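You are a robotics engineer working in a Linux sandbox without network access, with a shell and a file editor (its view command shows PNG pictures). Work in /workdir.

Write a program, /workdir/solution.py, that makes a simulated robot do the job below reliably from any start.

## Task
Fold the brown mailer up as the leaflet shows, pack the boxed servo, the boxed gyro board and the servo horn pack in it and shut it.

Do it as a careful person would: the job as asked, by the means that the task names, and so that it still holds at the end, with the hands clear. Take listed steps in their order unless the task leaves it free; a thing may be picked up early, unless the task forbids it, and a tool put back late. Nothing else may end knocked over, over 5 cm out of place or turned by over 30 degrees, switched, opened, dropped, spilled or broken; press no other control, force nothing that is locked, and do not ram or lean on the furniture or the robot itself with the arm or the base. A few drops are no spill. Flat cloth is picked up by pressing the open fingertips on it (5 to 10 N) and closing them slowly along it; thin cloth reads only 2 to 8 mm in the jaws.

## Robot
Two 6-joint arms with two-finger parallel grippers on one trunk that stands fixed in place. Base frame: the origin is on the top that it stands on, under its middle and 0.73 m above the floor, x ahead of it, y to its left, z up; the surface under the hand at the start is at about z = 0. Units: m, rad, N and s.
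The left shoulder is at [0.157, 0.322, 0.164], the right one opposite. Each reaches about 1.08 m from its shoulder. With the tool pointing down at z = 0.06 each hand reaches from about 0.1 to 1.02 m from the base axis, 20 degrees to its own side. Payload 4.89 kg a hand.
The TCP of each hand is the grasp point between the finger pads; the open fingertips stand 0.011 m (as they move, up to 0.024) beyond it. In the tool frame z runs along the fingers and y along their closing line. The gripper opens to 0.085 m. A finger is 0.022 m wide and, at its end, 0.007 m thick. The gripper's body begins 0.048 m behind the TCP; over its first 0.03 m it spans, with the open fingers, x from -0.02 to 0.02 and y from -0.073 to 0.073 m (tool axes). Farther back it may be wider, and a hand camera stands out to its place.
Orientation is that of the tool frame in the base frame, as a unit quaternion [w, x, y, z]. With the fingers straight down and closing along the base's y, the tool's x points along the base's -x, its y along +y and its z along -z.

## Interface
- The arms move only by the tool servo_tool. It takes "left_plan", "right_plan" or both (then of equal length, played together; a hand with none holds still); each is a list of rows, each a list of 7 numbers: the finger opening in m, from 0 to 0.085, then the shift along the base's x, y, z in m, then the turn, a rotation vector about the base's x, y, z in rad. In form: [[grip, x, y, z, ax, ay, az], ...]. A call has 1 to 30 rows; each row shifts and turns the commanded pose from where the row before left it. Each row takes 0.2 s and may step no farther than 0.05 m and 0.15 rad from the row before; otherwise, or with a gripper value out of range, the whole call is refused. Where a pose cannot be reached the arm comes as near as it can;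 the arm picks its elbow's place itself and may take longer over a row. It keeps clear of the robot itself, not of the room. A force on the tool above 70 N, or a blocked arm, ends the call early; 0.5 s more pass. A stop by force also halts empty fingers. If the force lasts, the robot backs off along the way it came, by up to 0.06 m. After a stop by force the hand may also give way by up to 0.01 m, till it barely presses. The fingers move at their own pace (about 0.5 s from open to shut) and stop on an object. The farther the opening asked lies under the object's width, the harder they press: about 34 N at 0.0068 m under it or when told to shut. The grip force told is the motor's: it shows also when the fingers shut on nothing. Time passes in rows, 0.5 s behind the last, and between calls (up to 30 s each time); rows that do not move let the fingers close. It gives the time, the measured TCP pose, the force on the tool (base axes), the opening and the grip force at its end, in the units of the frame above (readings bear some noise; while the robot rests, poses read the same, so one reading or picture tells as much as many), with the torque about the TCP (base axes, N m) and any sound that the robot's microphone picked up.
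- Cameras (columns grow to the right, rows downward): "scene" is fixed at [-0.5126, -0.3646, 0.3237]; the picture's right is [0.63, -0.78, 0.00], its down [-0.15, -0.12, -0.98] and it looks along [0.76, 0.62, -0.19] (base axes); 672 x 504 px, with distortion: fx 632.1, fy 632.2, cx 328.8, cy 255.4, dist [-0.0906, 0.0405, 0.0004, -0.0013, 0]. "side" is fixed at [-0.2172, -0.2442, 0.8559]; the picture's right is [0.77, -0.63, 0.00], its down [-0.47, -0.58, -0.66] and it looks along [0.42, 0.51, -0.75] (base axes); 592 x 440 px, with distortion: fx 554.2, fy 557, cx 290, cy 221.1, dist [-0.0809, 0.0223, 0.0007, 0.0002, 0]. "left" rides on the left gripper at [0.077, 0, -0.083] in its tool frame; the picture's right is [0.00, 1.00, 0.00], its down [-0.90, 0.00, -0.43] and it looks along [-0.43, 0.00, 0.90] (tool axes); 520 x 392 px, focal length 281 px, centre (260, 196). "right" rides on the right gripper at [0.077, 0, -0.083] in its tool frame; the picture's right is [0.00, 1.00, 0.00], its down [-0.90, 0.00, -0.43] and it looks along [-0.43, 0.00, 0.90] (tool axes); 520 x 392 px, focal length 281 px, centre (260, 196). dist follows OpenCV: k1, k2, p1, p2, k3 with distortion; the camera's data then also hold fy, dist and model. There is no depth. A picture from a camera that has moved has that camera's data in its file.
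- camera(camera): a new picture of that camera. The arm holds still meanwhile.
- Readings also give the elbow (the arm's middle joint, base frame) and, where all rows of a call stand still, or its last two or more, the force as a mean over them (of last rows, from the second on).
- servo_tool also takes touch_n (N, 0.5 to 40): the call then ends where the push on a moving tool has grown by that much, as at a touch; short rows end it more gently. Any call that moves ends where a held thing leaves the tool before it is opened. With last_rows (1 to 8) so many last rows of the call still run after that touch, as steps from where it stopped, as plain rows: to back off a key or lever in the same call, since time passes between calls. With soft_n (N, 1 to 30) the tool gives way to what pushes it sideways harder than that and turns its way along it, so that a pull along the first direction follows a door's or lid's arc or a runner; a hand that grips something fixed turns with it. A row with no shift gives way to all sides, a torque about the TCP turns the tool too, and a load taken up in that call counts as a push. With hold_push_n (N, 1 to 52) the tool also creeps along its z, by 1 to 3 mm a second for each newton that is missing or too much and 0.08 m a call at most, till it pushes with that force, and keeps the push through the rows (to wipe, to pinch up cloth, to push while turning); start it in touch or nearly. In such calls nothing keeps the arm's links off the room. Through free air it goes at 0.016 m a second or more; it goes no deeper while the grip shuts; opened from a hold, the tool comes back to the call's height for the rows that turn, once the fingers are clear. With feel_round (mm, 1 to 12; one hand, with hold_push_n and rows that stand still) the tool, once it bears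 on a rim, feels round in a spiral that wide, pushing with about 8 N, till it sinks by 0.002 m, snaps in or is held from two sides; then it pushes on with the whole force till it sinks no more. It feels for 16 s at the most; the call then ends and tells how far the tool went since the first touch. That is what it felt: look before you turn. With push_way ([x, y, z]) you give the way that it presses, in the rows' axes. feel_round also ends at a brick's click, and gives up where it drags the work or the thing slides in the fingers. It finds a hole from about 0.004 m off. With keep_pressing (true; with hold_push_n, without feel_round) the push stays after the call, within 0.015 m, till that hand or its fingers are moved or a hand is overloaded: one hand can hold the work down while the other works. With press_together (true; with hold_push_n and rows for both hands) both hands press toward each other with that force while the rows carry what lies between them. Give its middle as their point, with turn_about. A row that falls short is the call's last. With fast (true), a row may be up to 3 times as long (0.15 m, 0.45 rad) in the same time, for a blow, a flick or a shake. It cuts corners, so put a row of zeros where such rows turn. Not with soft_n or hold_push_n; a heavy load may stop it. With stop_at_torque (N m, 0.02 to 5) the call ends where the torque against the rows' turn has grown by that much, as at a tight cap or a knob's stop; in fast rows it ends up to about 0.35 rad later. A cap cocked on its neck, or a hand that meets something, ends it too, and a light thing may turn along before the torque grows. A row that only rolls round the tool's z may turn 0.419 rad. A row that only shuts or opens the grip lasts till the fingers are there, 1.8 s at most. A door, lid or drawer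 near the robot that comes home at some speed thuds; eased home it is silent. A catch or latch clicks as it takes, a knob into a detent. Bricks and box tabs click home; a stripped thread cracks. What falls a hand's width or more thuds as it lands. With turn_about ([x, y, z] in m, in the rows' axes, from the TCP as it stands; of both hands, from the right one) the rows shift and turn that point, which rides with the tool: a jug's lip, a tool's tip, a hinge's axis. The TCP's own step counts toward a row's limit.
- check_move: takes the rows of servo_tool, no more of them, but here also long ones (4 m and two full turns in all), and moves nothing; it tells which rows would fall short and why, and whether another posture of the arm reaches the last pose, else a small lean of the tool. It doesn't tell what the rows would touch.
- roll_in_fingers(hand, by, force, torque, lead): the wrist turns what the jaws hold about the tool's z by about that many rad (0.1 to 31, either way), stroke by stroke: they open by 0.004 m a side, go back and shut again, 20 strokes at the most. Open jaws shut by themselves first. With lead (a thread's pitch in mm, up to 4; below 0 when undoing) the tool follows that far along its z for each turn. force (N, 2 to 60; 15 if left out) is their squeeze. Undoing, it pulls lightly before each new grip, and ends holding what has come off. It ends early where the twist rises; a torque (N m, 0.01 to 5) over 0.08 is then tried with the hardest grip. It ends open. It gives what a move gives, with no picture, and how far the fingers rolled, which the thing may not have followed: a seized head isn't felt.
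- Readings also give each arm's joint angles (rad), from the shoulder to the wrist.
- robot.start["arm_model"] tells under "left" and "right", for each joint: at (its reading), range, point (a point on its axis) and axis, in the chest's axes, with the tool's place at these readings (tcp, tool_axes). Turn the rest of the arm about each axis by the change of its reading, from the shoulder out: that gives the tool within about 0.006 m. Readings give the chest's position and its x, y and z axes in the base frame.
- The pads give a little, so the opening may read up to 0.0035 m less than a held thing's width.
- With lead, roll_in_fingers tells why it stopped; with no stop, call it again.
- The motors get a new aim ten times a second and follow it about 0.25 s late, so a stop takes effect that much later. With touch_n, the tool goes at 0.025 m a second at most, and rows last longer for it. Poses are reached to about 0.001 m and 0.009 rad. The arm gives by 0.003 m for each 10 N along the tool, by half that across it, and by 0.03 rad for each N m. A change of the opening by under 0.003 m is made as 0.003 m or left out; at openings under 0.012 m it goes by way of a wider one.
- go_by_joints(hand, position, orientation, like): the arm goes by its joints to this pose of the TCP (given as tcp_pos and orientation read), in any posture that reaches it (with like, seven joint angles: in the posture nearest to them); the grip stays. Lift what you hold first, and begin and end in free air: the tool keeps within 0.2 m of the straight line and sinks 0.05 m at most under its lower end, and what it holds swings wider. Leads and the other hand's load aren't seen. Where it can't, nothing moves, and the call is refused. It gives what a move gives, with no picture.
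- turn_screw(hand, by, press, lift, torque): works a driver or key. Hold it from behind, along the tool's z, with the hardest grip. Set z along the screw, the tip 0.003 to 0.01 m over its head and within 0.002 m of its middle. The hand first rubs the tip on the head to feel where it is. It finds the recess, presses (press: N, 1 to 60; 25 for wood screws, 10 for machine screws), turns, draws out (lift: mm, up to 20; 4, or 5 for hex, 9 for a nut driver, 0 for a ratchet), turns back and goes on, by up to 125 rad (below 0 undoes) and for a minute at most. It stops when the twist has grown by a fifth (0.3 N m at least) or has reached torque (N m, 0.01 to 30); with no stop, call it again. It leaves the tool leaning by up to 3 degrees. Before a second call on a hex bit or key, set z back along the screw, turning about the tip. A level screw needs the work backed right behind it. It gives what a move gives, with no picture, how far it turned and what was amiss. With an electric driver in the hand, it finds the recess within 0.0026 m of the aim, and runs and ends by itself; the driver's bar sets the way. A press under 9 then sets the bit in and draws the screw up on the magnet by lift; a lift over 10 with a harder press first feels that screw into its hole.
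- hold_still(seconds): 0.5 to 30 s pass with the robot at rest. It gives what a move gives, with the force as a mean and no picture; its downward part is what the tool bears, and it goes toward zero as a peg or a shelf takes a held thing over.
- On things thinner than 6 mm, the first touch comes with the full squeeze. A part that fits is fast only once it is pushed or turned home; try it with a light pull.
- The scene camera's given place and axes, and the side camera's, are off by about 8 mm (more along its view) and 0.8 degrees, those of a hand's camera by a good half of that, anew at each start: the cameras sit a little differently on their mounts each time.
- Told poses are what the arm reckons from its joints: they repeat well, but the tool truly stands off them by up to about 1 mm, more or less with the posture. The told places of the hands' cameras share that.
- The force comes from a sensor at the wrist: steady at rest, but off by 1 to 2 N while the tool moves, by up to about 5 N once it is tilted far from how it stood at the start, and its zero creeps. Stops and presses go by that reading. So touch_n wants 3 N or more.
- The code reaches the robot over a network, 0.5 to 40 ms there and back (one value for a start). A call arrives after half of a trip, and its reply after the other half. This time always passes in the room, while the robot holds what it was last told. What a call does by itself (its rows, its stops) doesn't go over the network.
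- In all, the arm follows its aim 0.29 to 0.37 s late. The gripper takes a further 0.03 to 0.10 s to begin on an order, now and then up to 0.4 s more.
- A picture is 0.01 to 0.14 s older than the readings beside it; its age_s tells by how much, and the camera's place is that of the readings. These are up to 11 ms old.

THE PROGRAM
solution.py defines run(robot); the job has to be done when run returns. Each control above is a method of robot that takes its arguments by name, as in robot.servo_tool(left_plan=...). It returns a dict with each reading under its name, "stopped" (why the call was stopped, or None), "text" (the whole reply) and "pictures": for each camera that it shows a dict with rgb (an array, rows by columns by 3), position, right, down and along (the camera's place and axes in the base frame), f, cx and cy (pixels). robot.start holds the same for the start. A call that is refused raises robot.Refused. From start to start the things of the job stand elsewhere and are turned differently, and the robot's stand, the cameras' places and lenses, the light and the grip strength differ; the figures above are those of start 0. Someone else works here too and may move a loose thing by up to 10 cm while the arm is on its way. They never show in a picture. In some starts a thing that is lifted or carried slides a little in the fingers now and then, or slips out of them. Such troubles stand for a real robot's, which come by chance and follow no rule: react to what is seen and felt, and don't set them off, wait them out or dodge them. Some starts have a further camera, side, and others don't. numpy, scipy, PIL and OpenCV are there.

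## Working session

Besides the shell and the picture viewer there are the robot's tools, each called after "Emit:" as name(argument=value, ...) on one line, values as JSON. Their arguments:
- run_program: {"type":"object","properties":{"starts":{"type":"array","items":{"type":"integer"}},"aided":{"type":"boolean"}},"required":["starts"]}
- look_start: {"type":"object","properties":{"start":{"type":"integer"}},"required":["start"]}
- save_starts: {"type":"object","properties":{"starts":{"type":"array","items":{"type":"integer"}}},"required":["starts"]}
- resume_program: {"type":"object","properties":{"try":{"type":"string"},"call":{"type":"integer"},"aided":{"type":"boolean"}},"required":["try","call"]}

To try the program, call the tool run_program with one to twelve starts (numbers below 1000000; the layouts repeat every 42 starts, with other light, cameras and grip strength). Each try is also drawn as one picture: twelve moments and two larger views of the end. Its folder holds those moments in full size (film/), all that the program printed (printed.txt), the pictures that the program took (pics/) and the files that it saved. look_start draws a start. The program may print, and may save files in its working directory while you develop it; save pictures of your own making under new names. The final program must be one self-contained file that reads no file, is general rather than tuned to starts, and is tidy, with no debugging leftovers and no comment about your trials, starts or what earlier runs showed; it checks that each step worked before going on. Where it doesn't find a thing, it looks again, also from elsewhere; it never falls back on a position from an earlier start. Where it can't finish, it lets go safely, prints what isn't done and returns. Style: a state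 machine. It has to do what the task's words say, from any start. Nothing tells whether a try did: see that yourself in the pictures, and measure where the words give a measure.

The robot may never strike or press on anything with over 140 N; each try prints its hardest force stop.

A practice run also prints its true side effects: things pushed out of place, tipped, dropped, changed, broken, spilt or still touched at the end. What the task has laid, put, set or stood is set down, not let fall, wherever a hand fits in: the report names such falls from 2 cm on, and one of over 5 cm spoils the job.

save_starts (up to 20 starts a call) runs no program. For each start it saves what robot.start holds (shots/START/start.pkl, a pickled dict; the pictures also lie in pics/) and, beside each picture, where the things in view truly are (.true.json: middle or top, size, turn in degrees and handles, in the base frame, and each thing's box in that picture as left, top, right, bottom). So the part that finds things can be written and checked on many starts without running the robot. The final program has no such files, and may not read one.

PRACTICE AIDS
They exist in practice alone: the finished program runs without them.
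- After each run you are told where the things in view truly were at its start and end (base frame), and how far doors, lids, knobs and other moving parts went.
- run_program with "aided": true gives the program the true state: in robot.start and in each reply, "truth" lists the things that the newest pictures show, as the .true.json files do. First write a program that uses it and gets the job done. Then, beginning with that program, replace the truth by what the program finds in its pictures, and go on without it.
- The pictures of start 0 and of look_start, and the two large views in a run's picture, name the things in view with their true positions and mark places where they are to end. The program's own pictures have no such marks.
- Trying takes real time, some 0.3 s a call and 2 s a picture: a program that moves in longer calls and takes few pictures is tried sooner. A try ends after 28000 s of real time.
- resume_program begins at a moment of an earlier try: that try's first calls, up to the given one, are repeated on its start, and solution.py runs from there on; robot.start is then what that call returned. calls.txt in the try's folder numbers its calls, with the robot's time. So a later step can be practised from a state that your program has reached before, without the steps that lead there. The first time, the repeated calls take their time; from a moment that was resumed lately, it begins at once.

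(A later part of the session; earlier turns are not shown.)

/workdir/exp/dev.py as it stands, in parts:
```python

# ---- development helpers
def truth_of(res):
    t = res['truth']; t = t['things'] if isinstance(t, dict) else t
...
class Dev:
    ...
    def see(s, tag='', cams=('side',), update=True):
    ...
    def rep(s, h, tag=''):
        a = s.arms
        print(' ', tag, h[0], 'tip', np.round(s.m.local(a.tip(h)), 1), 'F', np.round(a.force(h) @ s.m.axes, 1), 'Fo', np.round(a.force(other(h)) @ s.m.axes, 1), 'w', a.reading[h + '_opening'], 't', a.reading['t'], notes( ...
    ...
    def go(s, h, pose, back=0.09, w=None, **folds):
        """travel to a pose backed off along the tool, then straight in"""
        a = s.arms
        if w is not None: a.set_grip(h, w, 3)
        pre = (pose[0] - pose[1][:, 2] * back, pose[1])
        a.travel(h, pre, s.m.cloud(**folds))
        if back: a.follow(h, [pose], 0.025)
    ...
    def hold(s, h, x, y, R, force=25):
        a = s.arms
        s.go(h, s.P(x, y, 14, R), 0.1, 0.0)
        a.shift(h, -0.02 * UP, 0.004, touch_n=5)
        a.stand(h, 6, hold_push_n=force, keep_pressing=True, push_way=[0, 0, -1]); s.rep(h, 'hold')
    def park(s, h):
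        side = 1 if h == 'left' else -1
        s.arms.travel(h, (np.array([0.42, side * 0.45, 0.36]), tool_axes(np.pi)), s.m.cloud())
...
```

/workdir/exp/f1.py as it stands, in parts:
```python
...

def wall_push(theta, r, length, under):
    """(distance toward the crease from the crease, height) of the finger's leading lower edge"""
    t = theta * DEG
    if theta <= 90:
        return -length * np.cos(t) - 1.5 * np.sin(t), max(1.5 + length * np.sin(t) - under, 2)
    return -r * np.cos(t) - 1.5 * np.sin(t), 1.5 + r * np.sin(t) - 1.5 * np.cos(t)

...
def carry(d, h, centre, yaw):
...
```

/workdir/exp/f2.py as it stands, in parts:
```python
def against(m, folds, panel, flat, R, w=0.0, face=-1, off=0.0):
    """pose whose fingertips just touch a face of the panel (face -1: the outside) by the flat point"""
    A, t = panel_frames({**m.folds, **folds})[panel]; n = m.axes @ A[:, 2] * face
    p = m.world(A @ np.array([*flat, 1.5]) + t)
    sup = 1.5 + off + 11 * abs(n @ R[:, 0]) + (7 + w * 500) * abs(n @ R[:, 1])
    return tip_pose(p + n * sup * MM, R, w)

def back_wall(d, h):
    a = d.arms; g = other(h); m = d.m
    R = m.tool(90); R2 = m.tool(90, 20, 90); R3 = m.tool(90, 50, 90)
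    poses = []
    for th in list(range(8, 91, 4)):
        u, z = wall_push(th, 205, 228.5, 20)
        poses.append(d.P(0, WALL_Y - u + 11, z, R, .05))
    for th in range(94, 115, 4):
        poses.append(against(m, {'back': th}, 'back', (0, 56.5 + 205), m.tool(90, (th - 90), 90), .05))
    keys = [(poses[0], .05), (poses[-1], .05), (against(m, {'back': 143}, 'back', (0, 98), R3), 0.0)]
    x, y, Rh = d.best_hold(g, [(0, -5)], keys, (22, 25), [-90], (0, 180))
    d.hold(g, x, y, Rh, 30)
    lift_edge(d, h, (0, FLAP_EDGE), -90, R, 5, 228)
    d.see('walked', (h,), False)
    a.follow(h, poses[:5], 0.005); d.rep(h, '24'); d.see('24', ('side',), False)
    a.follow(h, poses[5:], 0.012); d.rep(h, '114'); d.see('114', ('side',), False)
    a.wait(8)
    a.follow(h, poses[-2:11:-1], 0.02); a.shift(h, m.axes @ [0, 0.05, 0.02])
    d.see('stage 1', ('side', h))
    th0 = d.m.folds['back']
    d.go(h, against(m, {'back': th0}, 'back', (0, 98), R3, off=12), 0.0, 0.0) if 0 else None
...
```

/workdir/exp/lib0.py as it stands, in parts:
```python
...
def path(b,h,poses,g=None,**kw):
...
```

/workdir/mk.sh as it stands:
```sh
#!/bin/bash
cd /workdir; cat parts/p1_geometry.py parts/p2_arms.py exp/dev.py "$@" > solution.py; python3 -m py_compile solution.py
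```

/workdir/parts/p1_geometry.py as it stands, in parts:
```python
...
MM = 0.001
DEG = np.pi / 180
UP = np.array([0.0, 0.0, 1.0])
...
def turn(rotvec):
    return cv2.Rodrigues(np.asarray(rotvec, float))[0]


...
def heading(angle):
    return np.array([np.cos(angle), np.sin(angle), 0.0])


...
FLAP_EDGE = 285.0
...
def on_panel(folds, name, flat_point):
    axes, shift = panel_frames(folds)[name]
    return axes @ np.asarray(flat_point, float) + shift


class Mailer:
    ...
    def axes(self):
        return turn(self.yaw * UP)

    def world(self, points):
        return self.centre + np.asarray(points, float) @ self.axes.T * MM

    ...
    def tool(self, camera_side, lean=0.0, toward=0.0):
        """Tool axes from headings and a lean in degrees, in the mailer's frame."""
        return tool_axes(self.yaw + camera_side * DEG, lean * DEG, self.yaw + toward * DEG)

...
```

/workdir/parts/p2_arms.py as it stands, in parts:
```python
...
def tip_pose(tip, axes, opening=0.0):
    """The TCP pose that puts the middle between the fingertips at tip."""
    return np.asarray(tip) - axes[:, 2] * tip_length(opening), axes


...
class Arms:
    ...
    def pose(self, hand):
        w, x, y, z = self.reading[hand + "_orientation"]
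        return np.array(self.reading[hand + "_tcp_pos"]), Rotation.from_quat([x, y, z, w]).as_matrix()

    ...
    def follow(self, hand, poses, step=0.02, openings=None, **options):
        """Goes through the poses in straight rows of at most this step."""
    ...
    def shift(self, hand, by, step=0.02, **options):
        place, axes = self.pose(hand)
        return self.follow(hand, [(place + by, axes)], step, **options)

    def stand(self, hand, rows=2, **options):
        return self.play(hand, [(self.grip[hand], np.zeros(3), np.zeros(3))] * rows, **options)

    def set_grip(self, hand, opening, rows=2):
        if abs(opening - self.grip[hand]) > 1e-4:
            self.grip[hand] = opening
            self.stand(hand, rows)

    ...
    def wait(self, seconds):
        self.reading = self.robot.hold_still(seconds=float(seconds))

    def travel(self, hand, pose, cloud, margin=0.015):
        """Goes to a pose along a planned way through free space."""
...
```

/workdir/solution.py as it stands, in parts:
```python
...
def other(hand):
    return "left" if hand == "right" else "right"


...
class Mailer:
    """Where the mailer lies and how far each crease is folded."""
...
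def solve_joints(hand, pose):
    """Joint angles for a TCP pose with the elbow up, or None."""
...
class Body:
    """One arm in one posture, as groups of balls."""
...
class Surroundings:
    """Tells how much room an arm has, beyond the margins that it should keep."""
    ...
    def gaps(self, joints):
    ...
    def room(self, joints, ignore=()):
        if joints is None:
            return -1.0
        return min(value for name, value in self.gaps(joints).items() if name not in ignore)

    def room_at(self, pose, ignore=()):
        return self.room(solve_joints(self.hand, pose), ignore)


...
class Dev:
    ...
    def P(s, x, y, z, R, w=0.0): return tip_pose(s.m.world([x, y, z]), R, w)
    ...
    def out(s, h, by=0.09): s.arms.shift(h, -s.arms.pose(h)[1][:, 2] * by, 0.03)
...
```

Emit:
resume_program(try="runs/017_start23", call=36, aided=true)

```text
start 23: the program crashed; ended at 165 s after 27 calls; force stops 0; side effects: pk mailer is still touched; picture: runs/018_start23/film.png
truly, at the start (base frame, m): brown mailer middle [0.271, -0.088, 0.002], turned 123.0 degrees; boxed servo middle [0.241, -0.355, 0.01], turned -131.0 degrees; brown mailer inside top [0.267, -0.09, 0.003], turned 123.0 degrees; boxed gyro board middle [0.056, 0.094, 0.009], turned 40.0 degrees; servo horn pack middle [0.261, 0.208, 0.009], turned -30.0 degrees; brown mailer front wall middle [0.344, -0.04, 0.002], turned to 0.0 degrees (shut 90.0, open 0.0); brown mailer left front ear middle [0.406, -0.137, 0.002], turned to -0.0 degrees (shut 90.0, open 0.0); brown mailer right front ear middle [0.28, 0.055, 0.002], turned to -0.0 degrees (shut 90.0, open 0.0); brown mailer left inner wall middle [0.377, -0.251, 0.002], turned to 0.0 degrees (shut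 90.0, open 0.0); brown mailer left wall top middle [0.358, -0.222, 0.002], turned to 0.0 degrees (shut 90.0, open 0.0)
truly, at the end (base frame, m): brown mailer middle [0.3, 0.049, 0.002], turned 180.0 degrees; boxed servo middle [0.241, -0.355, 0.01], turned -131.0 degrees; brown mailer inside top [0.3, 0.045, 0.003], turned 180.0 degrees; boxed gyro board middle [0.04, 0.084, 0.009], turned 23.0 degrees; servo horn pack middle [0.261, 0.208, 0.009], turned -30.0 degrees; brown mailer front wall middle [0.301, 0.109, 0.033], turned to 83.5 degrees (shut 90.0, open 0.0); brown mailer back wall middle [0.3, -0.039, 0.002], turned to -0.0 degrees (shut 90.0, open 0.0); brown mailer right front ear middle [0.186, 0.11, 0.031], turned to -1.1 degrees (shut 90.0, open 0.0); brown mailer left front ear middle [0.416, 0.108, 0.031], turned to -1.1 degrees (shut 90.0, open 0.0); brown mailer right outer wall middle [0.175, 0.05, 0.002], turned to 0.1 degrees (shut 90.0, open 0.0); brown mailer left outer wall middle [0.425, 0.048, 0.002], turned to 0.1 degrees (shut 90.0, open 0.0); brown mailer right back ear middle [0.185, -0.037, 0.002], turned to 0.1 degrees (shut 90.0, open 0.0); brown mailer left back ear middle [0.415, -0.039, 0.002], turned to 0.1 degrees (shut 90.0, open 0.0); brown mailer right wall top middle [0.141, 0.05, 0.002], turned to -0.0 degrees (shut 90.0, open 0.0); brown mailer left wall top middle [0.46, 0.048, 0.002], turned to -0.0 degrees (shut 90.0, open 0.0); brown mailer lid middle [0.299, -0.126, 0.002], turned to 0.1 degrees (shut 90.0, open 0.0)
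truly, parts that move: brown mailer front wall turns from 90 (shut) to 0 (open) degrees: 0 at the start, 0 to 140.2 on the way, 83.5 at the end; brown mailer left front ear turns from 90 (shut) to 0 (open) degrees: -0 at the start, -10.9 to -0 on the way, -1.1 at the end; brown mailer right front ear turns from 90 (shut) to 0 (open) degrees: -0 at the start, -10.9 to -0 on the way, -1.1 at the end; brown mailer left inner wall turns from 90 (shut) to 0 (open) degrees: 0 at the start, 0 to 0 on the way, 0 at the end; brown mailer left wall top turns from 90 (shut) to 0 (open) degrees: 0 at the start, 0 to 0 on the way, -0 at the end; brown mailer right outer wall turns from 90 (shut) to 0 (open) degrees: -0 at the start, -0 to 0.1 on the way, 0.1 at the end; brown mailer right wall top turns from 90 (shut) to 0 (open) degrees: 0 at the start, 0 to 0 on the way, -0 at the end; brown mailer right inner wall turns from 90 (shut) to 0 (open) degrees: 0 at the start, 0 to 0 on the way, -0 at the end
SEE  ([0.299, 0.049, 0.002], 180.0) 0 {'front': 83.6, 'right front ear': -1.1, 'left front ear': -1.1}
holder left [np.float64(-0.0), np.int64(0), np.int64(-5), np.int64(25), np.int64(-90), np.int64(0)]
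  hold l tip [ 0.2 -4.9  6.9] F [ 6.7 -2.9 29.3] Fo [-0.2 -0.1 -0.1] w 0.0 t 114.2 
  table r tip [ 6.000e-01  3.054e+02 -3.000e-01] F [-0.3  0.3  0.5] Fo [ 6.2 -2.4 29.2] w 0.0501 t 122.9 ["stopped in row 9 (right hand): the force on the tool changed by as much as was asked; the commanded pose now lies on the row's line, as far along as the tool got"]
  pushed r tip [-1.000e-01  2.996e+02 -0.000e+00] F [ 0.5  4.5 -0.6] Fo [ 6.2 -2.6 29. ] w 0.0501 t 126.0 
  A up r tip [ -1.8 299.2   3.1] F [0.9 4.3 0.2] Fo [ 5.9 -2.5 29.3] w 0.0501 t 127.4 
  yaw r tip [ -1.8 299.1   2.9] F [1.7 7.4 0.6] Fo [ 5.7 -2.9 29.1] w 0.0504 t 130.0 
  B up r tip [  2.3 298.2   8.8] F [-1.9  3.3 -0.6] Fo [ 5.8 -2.7 29.3] w 0.0501 t 132.1 
  yaw r tip [  2.2 292.2   9. ] F [-0.5  0.3 -0.5] Fo [ 5.7 -2.9 28.8] w 0.0501 t 134.6 
SEE walked ([0.3, 0.049, 0.002], 180.0) 0 {'front': 83.5, 'right front ear': -1.1, 'left front ear': -1.1}
  24 r tip [  0.7 276.1  74.3] F [-0.2  0.5 -0.3] Fo [ 5.6 -2.5 29.2] w 0.0501 t 139.1 
SEE 24 ([0.3, 0.049, 0.002], 180.0) 0 {'front': 83.5, 'right front ear': -1.1, 'left front ear': -1.1}
  114 r tip [  0.  -18.2 192.3] F [ 0.2  1.  -0.6] Fo [ 4.6 -2.5 28.7] w 0.0501 t 149.3 
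SEE 114 ([0.3, 0.049, 0.002], 180.0) 0 {'front': 83.5, 'right front ear': -1.1, 'left front ear': -1.1}
SEE stage 1 ([0.3, 0.049, 0.002], 180.0) 0 {'front': 83.5, 'right front ear': -1.1, 'left front ear': -1.1}
Traceback (most recent call last):
  File "solution.py", line 647, in run
    back_wall(d, 'right')
    ~~~~~~~~~^^^^^^^^^^^^
  File "solution.py", line 637, in back_wall
    a.travel(h, (first[0] + m.axes @ [0, 0.05, 0.005], R3), d.m.cloud()); a.follow(h, [first], 0.015); d.rep(h, 'near')
    ~~~~~~~~^^^^^^^^^^^^^^^^^^^^^^^^^^^^^^^^^^^^^^^^^^^^^^^^^^^^^^^^^^^^
  File "solution.py", line 481, in travel
    raise Trouble(f"no free way for the {hand} hand")
<run_path>.Trouble: no free way for the right hand
```

```bash
cd /workdir; python3 - <<'EOF'
s=open('exp/f1.py').read()
i=s.index('def wall_push')
new='''WALK = 0.05
def edge_pose(contact, n, R0, finger, engaged, pitch, roll=0.0, yaw=0.0):
    """pose that has one finger's leading face on the contact point, engaged mm from its tip"""
    t = np.cross(UP, n)
    Q = turn(UP * yaw * DEG) @ turn(n * roll * DEG) @ turn(-t * pitch * DEG)
    return tip_pose(contact - Q @ (finger * (WALK / 2 + 0.0035) * t + 0.011 * n + engaged * MM * UP), Q @ R0, WALK)

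def lift_edge(d, h, edge, inward, R, force, length):
    """edge: mailer xy of the panel's edge; inward: heading (deg, mailer) toward the crease"""
    a, m = d.arms, d.m
    n = m.axes @ heading(inward * DEG); t = np.cross(UP, n); b = WALK / 2 + 0.0035
    e = m.world([*edge, 0])
    start = edge_pose(e + b * t - 0.009 * n + 0.011 * UP, n, R, 1, 3, 0, 0, -3)
    d.go(h, start, 0.1, WALK)
    a.shift(h, -0.02 * UP, 0.002, touch_n=4); d.rep(h, 'table')
    a.stand(h, 16, hold_push_n=force, push_way=list(map(float, n))); d.rep(h, 'pushed')
    felt = a.pose(h)[0] - edge_pose(e + b * t + 0.003 * UP, n, R, 1, 3, 0, 0, -3)[0]
    print('  felt', np.round(felt @ m.axes * 1000, 1))
    e = e + felt
    def at(finger, engaged, high, pitch, roll, yaw):
        back = length - np.sqrt(length ** 2 - (high - 3) ** 2)
        return edge_pose(e + finger * b * t + (back * n + high * UP) * MM, n, R, finger, engaged, pitch, roll, yaw)
    keys = [(1, 3, 3, 0, 0, -3), (1, 3, 11.5, 0, 8, -3), (1, 3, 11.5, 0, 8, 0), (-1, 11, 11.5, 0, 8, 0), (-1, 11, 11.5, 0, 8, 3),
            (-1, 11, 20, 0, -8, 3), (-1, 11, 20, 0, -8, 0), (1, 19, 20, 0, -8, 0), (1, 19, 20, 0, -8, -3), (1, 19, 21, 0, 0, -3), (1, 19, 21, 0, 0, 0), (1, 19, 30, 25, 0, 0)]
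    counts = [4, 2, 0, 2, 6, 2, 0, 2, 3, 2, 6]
    poses = [at(*(np.array(p) + (np.array(q) - p) * (k + 1) / c)) for p, q, c in zip(keys, keys[1:], counts) for k in range(c)]
    a.follow(h, poses, 0.02); d.rep(h, 'walked')
    return e

'''
open('exp/f1.py','w').write(new+s[i:])
s=open('exp/f2.py').read()
old=s[s.index("    R = m.tool(90); R2"):s.index("    keys = [(poses[0]")]
s=s.replace(old,'''    R = m.tool(90); R3 = m.tool(90, 50, 90); n = -m.axes[:, 1]
    poses = []
    for th in list(range(10, 115, 4)):
        if th + 25 < 90:
            c = m.world(on_panel({'back': th}, 'back', (0, FLAP_EDGE - th * 0.06, 0)))
            poses.append(edge_pose(c, n, R, 0, 19, 25))
        else:
            poses.append(against(m, {'back': th}, 'back', (0, FLAP_EDGE - 25), m.tool(90, 25, 90), WALK))
''').replace("lift_edge(d, h, (0, FLAP_EDGE), -90, R, 5, 228)","lift_edge(d, h, (0, FLAP_EDGE), -90, R, 9, 228)")
open('exp/f2.py','w').write(s)
EOF
./mk.sh exp/f1.py exp/f2.py
```

```text
(no output)
```

Emit:
resume_program(try="runs/017_start23", call=36, aided=true)

```text
start 23: the program crashed; ended at 160 s after 24 calls; force stops 0; side effects: pk mailer is still touched; picture: runs/019_start23/film.png
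truly, at the start (base frame, m): brown mailer middle [0.271, -0.088, 0.002], turned 123.0 degrees; boxed servo middle [0.241, -0.355, 0.01], turned -131.0 degrees; brown mailer inside top [0.267, -0.09, 0.003], turned 123.0 degrees; boxed gyro board middle [0.056, 0.094, 0.009], turned 40.0 degrees; servo horn pack middle [0.261, 0.208, 0.009], turned -30.0 degrees; brown mailer front wall middle [0.344, -0.04, 0.002], turned to 0.0 degrees (shut 90.0, open 0.0); brown mailer left front ear middle [0.406, -0.137, 0.002], turned to -0.0 degrees (shut 90.0, open 0.0); brown mailer right front ear middle [0.28, 0.055, 0.002], turned to -0.0 degrees (shut 90.0, open 0.0); brown mailer left inner wall middle [0.377, -0.251, 0.002], turned to 0.0 degrees (shut 90.0, open 0.0); brown mailer left wall top middle [0.358, -0.222, 0.002], turned to 0.0 degrees (shut 90.0, open 0.0)
truly, at the end (base frame, m): brown mailer middle [0.3, 0.05, 0.002], turned 180.0 degrees; boxed servo middle [0.241, -0.355, 0.01], turned -131.0 degrees; brown mailer inside top [0.3, 0.046, 0.003], turned 180.0 degrees; boxed gyro board middle [0.04, 0.084, 0.009], turned 23.0 degrees; servo horn pack middle [0.261, 0.208, 0.009], turned -30.0 degrees; brown mailer front wall middle [0.301, 0.11, 0.033], turned to 83.5 degrees (shut 90.0, open 0.0); brown mailer tuck flap middle [0.299, -0.109, 0.174], turned to 1.6 degrees (shut 90.0, open 0.0); brown mailer back wall middle [0.3, -0.024, 0.028], turned to 56.3 degrees (shut 90.0, open 0.0); brown mailer right front ear middle [0.186, 0.111, 0.031], turned to -1.1 degrees (shut 90.0, open 0.0); brown mailer left front ear middle [0.416, 0.109, 0.031], turned to -1.1 degrees (shut 90.0, open 0.0); brown mailer right outer wall middle [0.175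, 0.05, 0.002], turned to 0.1 degrees (shut 90.0, open 0.0); brown mailer left outer wall middle [0.425, 0.049, 0.002], turned to 0.1 degrees (shut 90.0, open 0.0); brown mailer right back ear middle [0.185, -0.023, 0.027], turned to 0.1 degrees (shut 90.0, open 0.0); brown mailer left back ear middle [0.415, -0.024, 0.027], turned to 0.1 degrees (shut 90.0, open 0.0); brown mailer lid middle [0.3, -0.069, 0.102], turned to 4.0 degrees (shut 90.0, open 0.0); brown mailer right wall top middle [0.141, 0.051, 0.002], turned to -0.0 degrees (shut 90.0, open 0.0)
truly, parts that move: brown mailer front wall turns from 90 (shut) to 0 (open) degrees: 0 at the start, 0 to 83.6 on the way, 83.5 at the end; brown mailer left front ear turns from 90 (shut) to 0 (open) degrees: -0 at the start, -1.1 to -0 on the way, -1.1 at the end; brown mailer right front ear turns from 90 (shut) to 0 (open) degrees: -0 at the start, -1.1 to -0 on the way, -1.1 at the end; brown mailer left inner wall turns from 90 (shut) to 0 (open) degrees: 0 at the start, 0 to 0 on the way, 0 at the end; brown mailer left wall top turns from 90 (shut) to 0 (open) degrees: 0 at the start, 0 to 0 on the way, -0 at the end; brown mailer right outer wall turns from 90 (shut) to 0 (open) degrees: 0.1 at the start, 0.1 to 0.1 on the way, 0.1 at the end; brown mailer left outer wall turns from 90 (shut) to 0 (open) degrees: 0.1 at the start, 0.1 to 0.1 on the way, 0.1 at the end; brown mailer back wall turns from 90 (shut) to 0 (open) degrees: 0.1 at the start, -0 to 105.7 on the way, 56.3 at the end
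0 {'front': 83.6, 'right front ear': -1.1, 'left front ear': -1.1}
holder left [np.float64(-0.0), np.int64(0), np.int64(-5), np.int64(25), np.int64(-90), np.int64(0)]
  hold l tip [-0.6 -4.5  6.8] F [ 6.8 -2.8 29.6] Fo [-0.2  0.1 -0.1] w 0.0 t 113.9 
  table r tip [ 5.000e-01  3.056e+02 -1.000e-01] F [-0.   0.2  0.4] Fo [ 6.5 -2.6 29.4] w 0.0501 t 122.1 ["stopped in row 7 (right hand): the force on the tool changed by as much as was asked; the commanded pose now lies on the row's line, as far along as the tool got"]
  pushed r tip [-1.00e-01  2.98e+02  2.00e-01] F [-0.7  8.8  1.9] Fo [ 6.  -2.6 29.5] w 0.0501 t 126.0 
  felt [-0.7  0.3  0.1]
  walked r tip [ -0.3 288.6   6.8] F [ 0.6 11.9  0.1] Fo [ 5.6 -3.9 29.5] w 0.0504 t 132.4 ["right hand out of reach, approached as far as the arm can: row 29 (row 29: the arm would meet the robot's body; short by 0.001 m and 0.07 rad)"]
SEE walked ([0.3, 0.049, 0.002], 180.0) 0 {'front': 83.5, 'back': 2.5, 'right front ear': -1.1, 'lid': 5.3, 'left front ear': -1.1}
  24 r tip [ -0.5 287.9   9.3] F [ 0.8 12.3 -0.1] Fo [ 5.5 -4.2 29.7] w 0.0504 t 133.6 ["right hand out of reach, approached as far as the arm can: row 2 (row 2: the arm would meet the robot's body; short by 0.004 m and 0.035 rad)"]
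SEE 24 ([0.3, 0.05, 0.002], 180.0) 0 {'flap': 1.4, 'front': 83.5, 'back': 2.6, 'lid': 5.9, 'right front ear': -1.1, 'left front ear': -1.1}
  114 r tip [  0.3 -21.1 190.5] F [ 0.1  2.  -1.3] Fo [ 4.4 -4.8 29.3] w 0.0501 t 144.9 
SEE 114 ([0.3, 0.05, 0.002], 180.0) 0 {'flap': 3.6, 'front': 83.5, 'back': 105.2, 'lid': 12.3, 'right front ear': -1.1, 'left front ear': -1.1}
SEE stage 1 ([0.3, 0.05, 0.002], 180.0) 0 {'front': 83.5, 'flap': 1.6, 'back': 56.3, 'right front ear': -1.1, 'left front ear': -1.1, 'lid': 4.0}
Traceback (most recent call last):
  File "solution.py", line 661, in run
    back_wall(d, 'right')
    ~~~~~~~~~^^^^^^^^^^^^
  File "solution.py", line 651, in back_wall
    a.travel(h, (first[0] + m.axes @ [0, 0.05, 0.005], R3), d.m.cloud()); a.follow(h, [first], 0.015); d.rep(h, 'near')
    ~~~~~~~~^^^^^^^^^^^^^^^^^^^^^^^^^^^^^^^^^^^^^^^^^^^^^^^^^^^^^^^^^^^^
  File "solution.py", line 481, in travel
    raise Trouble(f"no free way for the {hand} hand")
<run_path>.Trouble: no free way for the right hand
```

```bash
cd /workdir; cat > exp/t2.py <<'EOF'
exec(open('solution.py').read())
def keys(m,cam):
    R=m.tool(cam); n=-m.axes[:,1]; R3=m.tool(90,50,90)
    e=m.world([0,FLAP_EDGE,3])
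    K=[(edge_pose(e,n,R,0,3,0),WALK),(edge_pose(e+0.027*UP,n,R,0,19,25),WALK),(against(m,{'back':114},'back',(0,260),m.tool(cam,25,90),WALK),WALK)]
    f=against(m,{'back':58},'back',(0,98),R3,off=10)
    return K+[((f[0]+m.axes@[0,0.04,0],R3),0),(against(m,{'back':143},'back',(0,98),R3),0)]
for c,yaw,h in [((0.30,0.05),180,'right'),((0.30,0.10),180,'right'),((0.30,0.14),180,'right'),((0.30,0.18),180,'right'),((0.28,0.1),-160,'right'),((0.42,-0.38),180,'right'),((0.42,-0.33),-170,'right'),((0.40,-0.36),-160,'right')]:
    m=Mailer(c,yaw*DEG); g=other(h)
    for cam in (90,-90):
        q=solve_joints(g,tip_pose(m.world([0,-5,3]),m.tool(-90,25,-90)))
        if q is None: print(c,'no holder'); continue
        hb=Body(g,q,0); out=[]
        for p,w in keys(m,cam):
            qq=solve_joints(h,p)
            if qq is None: out.append('None'); continue
            G=Surroundings(h,w,hb).gaps(qq); G.pop('low'); k=min(G,key=G.get); out.append(f'{k}:{G[k]*1000:.0f}')
        G=Surroundings(g,0).gaps(q); G.pop('low'); k=min(G,key=G.get)
        print(c,yaw,cam,out,'holder',k,round(G[k]*1000))
EOF
python3 exp/t2.py
```

```text
(0.3, 0.05) 180 90 ['itself:41', 'itself:-6', 'arm:2', 'None', 'hand:18'] holder itself 78
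(0.3, 0.05) 180 -90 ['itself:41', 'itself:-6', 'arm:2', 'None', 'hand:18'] holder itself 78
(0.3, 0.1) 180 90 ['itself:71', 'itself:7', 'arm:2', 'itself:24', 'hand:18'] holder itself 49
(0.3, 0.1) 180 -90 ['itself:71', 'itself:7', 'arm:2', 'itself:24', 'hand:18'] holder itself 49
(0.3, 0.14) 180 90 ['itself:84', 'itself:25', 'arm:2', 'itself:53', 'hand:18'] holder itself 25
(0.3, 0.14) 180 -90 ['itself:93', 'itself:25', 'arm:2', 'itself:53', 'hand:18'] holder itself 25
(0.3, 0.18) 180 90 ['itself:83', 'itself:49', 'arm:2', 'table:71', 'hand:18'] holder itself 6
(0.3, 0.18) 180 -90 ['itself:93', 'itself:49', 'arm:2', 'table:71', 'hand:18'] holder itself 6
(0.28, 0.1) -160 90 ['itself:93', 'table:95', 'arm:2', 'table:71', 'hand:18'] holder itself 8
(0.28, 0.1) -160 -90 ['itself:93', 'table:95', 'arm:2', 'table:71', 'hand:18'] holder itself 8
(0.42, -0.38) 180 90 ['arm:86', 'arm:76', 'arm:2', 'table:71', 'hand:18'] holder table 93
(0.42, -0.38) 180 -90 ['arm:86', 'arm:76', 'arm:2', 'table:71', 'hand:18'] holder table 93
(0.42, -0.33) -170 90 ['itself:93', 'arm:87', 'arm:2', 'table:71', 'hand:18'] holder table 93
(0.42, -0.33) -170 -90 ['itself:93', 'arm:87', 'arm:2', 'table:71', 'hand:18'] holder table 93
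(0.4, -0.36) -160 90 ['arm:53', 'arm:52', 'arm:2', 'arm:53', 'hand:18'] holder table 93
(0.4, -0.36) -160 -90 ['arm:53', 'arm:52', 'arm:2', 'arm:53', 'hand:18'] holder table 93
```

```bash
cd /workdir; sed -i "s/^    back_wall(d, 'right')/    carry(d, 'left', (0.30, 0.14), np.pi)\n    back_wall(d, 'right')/; s/first\[0\] + m.axes @ \[0, 0.05, 0.005\]/first[0] + m.axes @ [0, 0.04, 0.0]/" exp/f2.py
python3 - <<'EOF'
s=open('/workdir/exp/dev.py').read()
s=s.replace("# ---- development helpers","# ---- development helpers\nnp.set_printoptions(suppress=True, legacy='1.25')")
open('/workdir/exp/dev.py','w').write(s)
EOF
./mk.sh exp/f1.py exp/f2.py
```

```text
(no output)
```

Emit:
resume_program(try="runs/017_start23", call=36, aided=true)

```text
start 23: the program ran to its end; ended at 214 s after 44 calls; force stops 0; side effects: none; picture: runs/020_start23/film.png
truly, at the start (base frame, m): brown mailer middle [0.271, -0.088, 0.002], turned 123.0 degrees; boxed servo middle [0.241, -0.355, 0.01], turned -131.0 degrees; brown mailer inside top [0.267, -0.09, 0.003], turned 123.0 degrees; boxed gyro board middle [0.056, 0.094, 0.009], turned 40.0 degrees; servo horn pack middle [0.261, 0.208, 0.009], turned -30.0 degrees; brown mailer front wall middle [0.344, -0.04, 0.002], turned to 0.0 degrees (shut 90.0, open 0.0); brown mailer left front ear middle [0.406, -0.137, 0.002], turned to -0.0 degrees (shut 90.0, open 0.0); brown mailer right front ear middle [0.28, 0.055, 0.002], turned to -0.0 degrees (shut 90.0, open 0.0); brown mailer left inner wall middle [0.377, -0.251, 0.002], turned to 0.0 degrees (shut 90.0, open 0.0); brown mailer left wall top middle [0.358, -0.222, 0.002], turned to 0.0 degrees (shut 90.0, open 0.0)
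truly, at the end (base frame, m): brown mailer middle [0.302, 0.14, 0.002], turned 180.0 degrees; boxed servo middle [0.241, -0.355, 0.01], turned -131.0 degrees; brown mailer inside top [0.302, 0.136, 0.003], turned 180.0 degrees; boxed gyro board middle [0.04, 0.084, 0.009], turned 23.0 degrees; servo horn pack middle [0.258, 0.225, 0.009], turned -16.0 degrees; brown mailer lid middle [0.302, 0.037, 0.109], turned to -14.3 degrees (shut 90.0, open 0.0); brown mailer front wall middle [0.302, 0.201, 0.033], turned to 83.4 degrees (shut 90.0, open 0.0); brown mailer back wall middle [0.302, 0.075, 0.032], turned to 73.0 degrees (shut 90.0, open 0.0); brown mailer tuck flap middle [0.301, -0.005, 0.18], turned to 1.4 degrees (shut 90.0, open 0.0); brown mailer right lid wing middle [0.196, 0.037, 0.109], turned to 0.1 degrees (shut 90.0, open 0.0); brown mailer left lid wing middle [0.407, 0.036, 0.109], turned to 0.1 degrees (shut 90.0, open 0.0); brown mailer right front ear middle [0.187, 0.201, 0.031], turned to -1.0 degrees (shut 90.0, open 0.0); brown mailer left front ear middle [0.417, 0.2, 0.031], turned to -1.0 degrees (shut 90.0, open 0.0); brown mailer right back ear middle [0.187, 0.076, 0.03], turned to 0.1 degrees (shut 90.0, open 0.0); brown mailer left back ear middle [0.417, 0.075, 0.03], turned to 0.1 degrees (shut 90.0, open 0.0); brown mailer right outer wall middle [0.177, 0.141, 0.002], turned to 0.0 degrees (shut 90.0, open 0.0)
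truly, parts that move: brown mailer front wall turns from 90 (shut) to 0 (open) degrees: 0 at the start, 0 to 89.9 on the way, 83.4 at the end; brown mailer left front ear turns from 90 (shut) to 0 (open) degrees: -0 at the start, -1.1 to -0 on the way, -1 at the end; brown mailer right front ear turns from 90 (shut) to 0 (open) degrees: -0 at the start, -1.1 to -0 on the way, -1 at the end; brown mailer left inner wall turns from 90 (shut) to 0 (open) degrees: 0 at the start, 0 to 0 on the way, -0 at the end; brown mailer left wall top turns from 90 (shut) to 0 (open) degrees: 0 at the start, 0 to 0 on the way, -0 at the end; brown mailer right outer wall turns from 90 (shut) to 0 (open) degrees: 0.1 at the start, -0 to 0.1 on the way, 0 at the end; brown mailer left outer wall turns from 90 (shut) to 0 (open) degrees: 0.1 at the start, 0 to 0.1 on the way, 0 at the end; brown mailer back wall turns from 90 (shut) to 0 (open) degrees: 0.1 at the start, -0.1 to 131.6 on the way, 73 at the end
SEE  ([0.299, 0.049, 0.002], 180.0) 0 {'front': 83.6, 'right front ear': -1.1, 'left front ear': -1.1}
  pinch l tip [  0.2 -56.7  32.1] F [0.1 0.  0.1] Fo [-0.1 -0.  -0.2] w 0.0029 t 108.6 
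SEE carried ([0.301, 0.139, 0.002], 180.0) 0 {'front': 84.7, 'right front ear': -1.1, 'left front ear': -1.1}
holder left [-0.0, 0, -5, 25, -90, 0]
  hold l tip [-0.  -5.6  6.7] F [ 7.2 -1.3 29.9] Fo [-0.2  0.1  0. ] w 0.0 t 124.2 
  table r tip [  1.  306.2  -0.1] F [ 0.  -0.2  0.4] Fo [ 6.9 -1.4 29.8] w 0.0501 t 133.4 ["stopped in row 7 (right hand): the force on the tool changed by as much as was asked; the commanded pose now lies on the row's line, as far along as the tool got"]
  pushed r tip [  0.9 297.6   0. ] F [1.  8.1 1.1] Fo [ 6.2 -1.5 30. ] w 0.0504 t 137.2 
  felt [ 0.3  0.  -0.1]
  walked r tip [  0.2 285.9   8.2] F [ 0.4 12.7 -0.2] Fo [ 5.5 -3.3 29.7] w 0.0504 t 143.7 
SEE walked ([0.301, 0.14, 0.002], 180.0) 0 {'flap': 1.2, 'front': 83.6, 'back': 2.6, 'lid': 5.7, 'right front ear': -1.1, 'left front ear': -1.1}
  24 r tip [ -0.  261.   77.2] F [-0.3  4.5 -0.7] Fo [ 5.1 -4.2 29.5] w 0.0504 t 148.2 
SEE 24 ([0.302, 0.14, 0.002], 180.0) 0 {'flap': 6.3, 'front': 83.5, 'back': 14.4, 'lid': 14.2, 'right front ear': -1.1, 'left front ear': -1.1}
  114 r tip [  0.3 -18.3 191.6] F [ 0.2  2.  -1. ] Fo [ 4.7 -3.7 29.4] w 0.0501 t 158.4 
SEE 114 ([0.302, 0.14, 0.002], 180.0) 0 {'flap': 3.5, 'front': 83.5, 'back': 106.4, 'lid': 9.4, 'right front ear': -1.1, 'left front ear': -1.1}
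SEE stage 1 ([0.302, 0.14, 0.002], 180.0) 0 {'front': 83.5, 'flap': 1.5, 'back': 57.1, 'right front ear': -1.1, 'left front ear': -1.1, 'lid': 1.0}
  near r tip [ 1.9 98.3 23.9] F [ 0.4  2.  -1.9] Fo [ 4.  -2.9 28.9] w 0.0 t 180.5 
  120 r tip [ 0.5 42.7 41.1] F [ 1.   5.5 -1.3] Fo [ 4.  -3.  28.9] w 0.0 t 184.0 
SEE 120 ([0.302, 0.14, 0.002], 180.0) 0 {'back': 114.7, 'front': 83.5, 'right front ear': -1.0, 'left front ear': -1.0}
  143 r tip [ 0.2 30.1 33.3] F [-1.  15.9  8.6] Fo [ 3.3 -5.2 28.5] w 0.0 t 186.2 
SEE 143 ([0.302, 0.14, 0.002], 180.0) 0 {'back': 131.0, 'front': 83.5, 'lid': -28.5, 'right front ear': -1.0, 'left front ear': -1.0}
  held r tip [ 0.1 29.3 32.7] F [ 0.2 13.   9. ] Fo [ 3.1 -6.4 28.2] w 0.0 t 206.8 
SEE back done ([0.302, 0.14, 0.002], 180.0) 0 {'lid': -14.3, 'front': 83.4, 'back': 73.0, 'flap': 1.4, 'right front ear': -1.0, 'left front ear': -1.0}
```

```bash
cd /workdir; cat > exp/t2.py <<'EOF'
exec(open('solution.py').read())
for c,yaw,h in [((0.30,0.14),180,'right'),((0.32,0.12),180,'right'),((0.42,-0.36),180,'right'),((0.40,-0.34),-170,'right')]:
    m=Mailer(c,yaw*DEG,{'front':84}); g=other(h); R3=m.tool(90,50,90)
    cloud=np.vstack([m.cloud(back=t) for t in (57,75,90,105,120,132,145)]); cloud=cloud[cloud[:,2]>0.008]
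    for s in (1,-1):
        keys=[against(m,{'back':t},'back',(s*70,98),R3) for t in (57,143)]
        qs=[solve_joints(h,p) for p in keys]
        if any(q is None for q in qs): print(c,s,'no'); continue
        print(c,s,[round(Surroundings(h,0).room(q,('low',)),3) for q in qs])
        sp=[Surroundings(g,0,Body(h,q,0),cloud if i else None,0.002) for i,q in enumerate(qs)]; res=[]
        for x in (125,135,148,175):
          for y in (-35,-10):
            for lean in (0,15,25,35,45):
              for to in (-90,-60,-30,0,30):
                for cam in (0,90,180,270):
                    t2=to if s>0 else 180-to
                    q=solve_joints(g,tip_pose(m.world([s*x,y,3]),m.tool(t2+cam,lean,t2)))
                    if q is not None: res.append((round(min(k.room(q,('low',)) for k in sp),3),x,y,lean,t2,cam))
        for x in (125,135,148,175): print('   ',sorted([r for r in res if r[1]==x],reverse=True)[:3])
EOF
python3 exp/t2.py
```

```text
(0.3, 0.14) 1 [0.054, 0.075]
    [(0.004, 125, -10, 45, 0, 0), (0.004, 125, -35, 35, 30, 0), (0.002, 125, -10, 45, 0, 270)]
    [(0.011, 135, -35, 35, 30, 0), (0.006, 135, -10, 45, 0, 270), (0.006, 135, -10, 45, 0, 90)]
    [(0.015, 148, -35, 35, 30, 0), (0.013, 148, -35, 25, 30, 0), (0.01, 148, -10, 45, 0, 270)]
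    [(0.026, 175, -35, 25, 30, 0), (0.022, 175, -35, 15, 30, 0), (0.021, 175, -10, 45, 0, 180)]
(0.3, 0.14) -1 [0.076, 0.075]
    [(0.009, 125, -10, 35, 180, 0), (0.002, 125, -10, 45, 180, 270), (0.002, 125, -10, 45, 180, 90)]
    [(0.016, 135, -10, 35, 180, 0), (0.01, 135, -10, 25, 180, 0), (0.009, 135, -35, 35, 180, 0)]
    [(0.021, 148, -10, 25, 180, 0), (0.017, 148, -10, 35, 180, 0), (0.015, 148, -35, 35, 180, 0)]
    [(0.034, 175, -10, 45, 240, 270), (0.034, 175, -10, 45, 240, 90), (0.033, 175, -10, 25, 180, 0)]
(0.32, 0.12) 1 [0.045, 0.075]
    [(0.012, 125, -10, 45, 0, 0), (0.009, 125, -10, 35, 0, 0), (0.004, 125, -35, 35, 30, 0)]
    [(0.018, 135, -10, 45, 0, 0), (0.016, 135, -10, 35, 0, 0), (0.012, 135, -10, 45, 0, 90)]
    [(0.024, 148, -10, 45, 0, 0), (0.021, 148, -10, 35, 0, 0), (0.021, 148, -10, 25, 0, 0)]
    [(0.032, 175, -10, 45, 0, 180), (0.032, 175, -10, 45, 0, 0), (0.029, 175, -10, 15, 0, 0)]
(0.32, 0.12) -1 [0.076, 0.075]
    [(0.009, 125, -10, 35, 180, 0), (0.002, 125, -10, 25, 180, 0), (0.0, 125, -35, 35, 180, 0)]
    [(0.01, 135, -10, 35, 180, 0), (0.01, 135, -10, 25, 180, 0), (0.009, 135, -35, 35, 180, 0)]
    [(0.021, 148, -10, 25, 180, 0), (0.014, 148, -35, 25, 180, 0), (0.013, 148, -35, 25, 150, 0)]
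    [(0.033, 175, -10, 45, 240, 270), (0.033, 175, -10, 45, 240, 90), (0.032, 175, -10, 15, 180, 0)]
(0.42, -0.36) 1 [0.076, 0.069]
    [(-0.005, 125, -35, 45, -90, 270), (-0.006, 125, -35, 45, -90, 0), (-0.007, 125, -35, 35, -90, 0)]
    [(-0.005, 135, -35, 45, -90, 270), (-0.006, 135, -10, 45, -90, 0), (-0.006, 135, -35, 45, -90, 0)]
    [(-0.006, 148, -35, 45, -90, 0), (-0.01, 148, -35, 45, -90, 270), (-0.011, 148, -10, 45, -90, 0)]
    [(-0.01, 175, -35, 45, -90, 0), (-0.026, 175, -10, 45, -90, 0), (-0.026, 175, -35, 45, -90, 270)]
(0.42, -0.36) -1 [0.076, 0.075]
    [(-0.005, 125, -35, 45, 270, 270), (-0.005, 125, -35, 45, 270, 90), (-0.006, 125, -35, 45, 270, 180)]
    [(-0.005, 135, -35, 45, 270, 270), (-0.005, 135, -35, 45, 270, 90), (-0.006, 135, -10, 45, 270, 270)]
    [(-0.005, 148, -10, 45, 270, 270), (-0.005, 148, -35, 45, 270, 270), (-0.005, 148, -35, 45, 270, 90)]
    [(0.008, 175, -35, 45, 270, 90), (0.002, 175, -35, 45, 270, 180), (0.002, 175, -35, 45, 270, 0)]
(0.4, -0.34) 1 [0.076, 0.075]
    [(-0.01, 125, -35, 45, -90, 0), (-0.012, 125, -35, 45, -90, 270), (-0.023, 125, -10, 45, -90, 270)]
    [(-0.016, 135, -35, 45, -90, 0), (-0.02, 135, -35, 45, -90, 270), (-0.029, 135, -35, 45, -90, 90)]
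    [(-0.024, 148, -35, 45, -90, 0), (-0.029, 148, -35, 45, -90, 270), (-0.029, 148, -35, 45, -90, 90)]
    [(-0.036, 175, -35, 45, -90, 0), (-0.043, 175, -35, 45, -90, 270), (-0.043, 175, -35, 45, -90, 90)]
(0.4, -0.34) -1 [0.076, 0.075]
    [(-0.004, 125, -10, 25, 210, 0), (-0.005, 125, -10, 45, 240, 180), (-0.005, 125, -10, 45, 240, 0)]
    [(-0.003, 135, -10, 45, 240, 270), (-0.003, 135, -10, 45, 240, 90), (-0.004, 135, -10, 35, 240, 270)]
    [(0.009, 148, -10, 45, 240, 90), (0.003, 148, -10, 35, 240, 90), (0.002, 148, -35, 45, 240, 90)]
    [(0.013, 175, -35, 25, 240, 90), (0.013, 175, -35, 25, 240, 0), (0.012, 175, -35, 45, 270, 270)]
```

```bash
cd /workdir; cat > exp/leaf.py <<'EOF'
from common import truth as _truth
def leaflet_cloud(c,yaw):
    A=turn(yaw*DEG*UP); P=[]
    for x in np.linspace(-0.21,0.21,15):
        for s in np.linspace(0,1,11): P.append([x,-0.0965+0.135*s,0.265*s])
    for x in (-0.21,0.21):
        for s in np.linspace(0,1,8): P.append([x,0.0965-0.058*s,0.265*s])
    return np.array(P)@A.T+[c[0],c[1],0]
LEAF=np.vstack([leaflet_cloud(t['mailer leaflet']['centre'],t['mailer leaflet']['yaw']) for t in map(_truth,range(42)) if 'mailer leaflet' in t])
EOF
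cat > exp/t2.py <<'EOF'
import sys; sys.path.insert(0,'.')
exec(open('solution.py').read()); exec(open('exp/leaf.py').read())
print(LEAF[LEAF[:,2]<0.01].min(0))
h='right'; g='left'
for c in [(0.34,-0.28),(0.38,-0.28),(0.42,-0.28),(0.34,-0.34),(0.38,-0.34),(0.38,-0.40)]:
  for yaw in (165,180,195,210):
    m=Mailer(c,yaw*DEG,{'front':84}); R3=m.tool(90,50,90); n=-m.axes[:,1]; e=m.world([0,FLAP_EDGE,3])
    flat=m.cloud(); fit=cKDTree(LEAF).query(flat)[0].min()
    if fit<0.02: continue
    cloud=np.vstack([m.cloud(back=t) for t in (57,75,90,105,120,132,145)]); cloud=np.vstack([cloud[cloud[:,2]>0.008],LEAF])
    hq=solve_joints(g,tip_pose(m.world([0,-5,3]),m.tool(-90,25,-90))); hb=Body(g,hq,0)
    r1=min(Surroundings(h,WALK,hb).room_at(p,('low',)) for p in (edge_pose(e,n,m.tool(90),0,3,0),edge_pose(e+0.027*UP,n,m.tool(90),0,19,25)))
    r1=min(r1,Surroundings(g,0,None,LEAF).room(hq,('low',)))
    s=-1
    keys=[against(m,{'back':t},'back',(s*70,98),R3) for t in (57,143)]
    qs=[solve_joints(h,p) for p in keys]
    if any(q is None for q in qs): continue
    r2=min(Surroundings(h,0).room(q,('low',)) for q in qs)
    sp=[Surroundings(g,0,Body(h,q,0),cloud if i else None,0.002) for i,q in enumerate(qs)]; res=[]
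    for x in (148,):
      for y in (-30,-5):
        for lean in (25,35,45):
          for to in (-60,-30,0,30):
            for cam in (0,90,270):
                t2=to if s>0 else 180-to
                q=solve_joints(g,tip_pose(m.world([s*x,y,3]),m.tool(t2+cam,lean,t2)))
                if q is not None: res.append((round(min(k.room(q,('low',)) for k in sp),3),x,y,lean,t2,cam))
    print(c,yaw,round(fit,3),round(r1,3),round(r2,3),sorted(res,reverse=True)[:1])
EOF
python3 exp/t2.py
```

```text
[ 0.35383684 -0.14619508  0.        ]
(0.34, -0.28) 165 0.1 -0.005 0.058 [(-0.031, 148, -5, 25, 210, 270)]
(0.34, -0.28) 180 0.092 0.013 0.075 [(-0.018, 148, -30, 25, 150, 270)]
(0.34, -0.28) 195 0.055 0.029 0.075 [(-0.025, 148, -30, 25, 150, 270)]
(0.34, -0.28) 210 0.024 0.024 0.074 [(-0.029, 148, -30, 25, 150, 270)]
(0.38, -0.28) 165 0.089 -0.03 0.075 [(-0.034, 148, -5, 25, 240, 90)]
(0.38, -0.28) 180 0.09 -0.013 0.075 [(-0.035, 148, -30, 25, 180, 270)]
(0.38, -0.28) 195 0.054 0.002 0.075 [(-0.023, 148, -30, 25, 150, 270)]
(0.42, -0.28) 165 0.078 -0.043 0.075 [(-0.038, 148, -5, 25, 240, 90)]
(0.42, -0.28) 180 0.082 -0.038 0.075 [(-0.038, 148, -30, 35, 240, 90)]
(0.42, -0.28) 195 0.031 -0.024 0.062 [(-0.037, 148, -5, 25, 240, 270)]
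(0.34, -0.34) 165 0.157 -0.01 0.075 [(-0.033, 148, -5, 25, 240, 90)]
(0.34, -0.34) 180 0.152 0.005 0.075 [(-0.033, 148, -30, 25, 180, 270)]
(0.34, -0.34) 195 0.113 0.004 0.075 [(-0.018, 148, -30, 25, 150, 270)]
(0.34, -0.34) 210 0.08 -0.007 0.074 [(-0.026, 148, -5, 25, 150, 270)]
(0.38, -0.34) 165 0.147 -0.04 0.075 [(-0.033, 148, -30, 25, 240, 90)]
(0.38, -0.34) 180 0.147 -0.021 0.075 [(-0.035, 148, -5, 25, 210, 270)]
(0.38, -0.34) 195 0.103 -0.005 0.075 [(-0.03, 148, -5, 25, 180, 270)]
(0.38, -0.34) 210 0.064 0.016 0.034 [(-0.027, 148, -5, 25, 150, 270)]
(0.38, -0.4) 165 0.204 -0.047 0.075 [(-0.055, 148, -30, 45, 240, 90)]
(0.38, -0.4) 180 0.206 -0.026 0.075 [(-0.035, 148, -5, 35, 240, 270)]
(0.38, -0.4) 195 0.157 -0.01 0.075 [(-0.032, 148, -30, 25, 210, 90)]
(0.38, -0.4) 210 0.123 -0.0 0.034 [(-0.028, 148, -30, 25, 150, 270)]
```

```bash
cd /workdir; grep -n camera runs/020_start23/calls.txt | tail -12; cat > exp/f3.py <<'EOF'
def back_crease(d, h, s):
    a = d.arms; g = other(h); m = d.m; R3 = m.tool(90, 50, 90); th0 = m.folds['back']
    d.out(g, 0.12)
    to = 0 if s > 0 else 180
    d.hold(g, s * 148, -20, m.tool(to + 20 * s, 35, to + 20 * s), 35)
    first = against(m, {'back': th0}, 'back', (s * 70, 98), R3, off=14)
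    a.set_grip(h, 0.0, 3)
    a.travel(h, (first[0] + m.axes @ [0, 0.04, 0.003], R3), d.m.cloud()); a.follow(h, [first], 0.015); d.rep(h, 'near')
    poses = [against(m, {'back': th}, 'back', (s * 70, 98), R3) for th in list(np.arange(th0, 141, 5)) + [143]]
    a.follow(h, poses[:7], 0.006); d.rep(h, '90'); d.see('90', ('side',), False)
    a.follow(h, poses[7:], 0.004); d.rep(h, '143'); d.see('143', ('side', 'scene'), False)
    a.wait(20); d.rep(h, 'held')
    a.follow(h, poses[-2:2:-1], 0.012); a.shift(h, m.axes @ [0, 0.06, 0.005]); d.out(g, 0.12)
    d.see('back done', ('side', g))

def run(robot):
    d = Dev(robot); d.see(cams=('left', 'side'))
    back_crease(d, 'right', 1)
    d.park('right')
    carry(d, 'left', (0.22, 0.0), np.pi / 2)
    d.see(cams=('side',))
EOF
sed -i '/^def run/,$d' exp/f2.py; ./mk.sh exp/f1.py exp/f2.py exp/f3.py
```

```text
38:38 104.5 s camera
45:45 114.6 s camera
56:56 143.8 s camera
58:58 148.3 s camera
61:61 158.5 s camera
65:65 171.8 s camera
66:66 171.8 s camera
71:71 184.1 s camera
73:73 186.2 s camera
74:74 186.2 s camera
79:79 213.6 s camera
80:80 213.7 s camera
```

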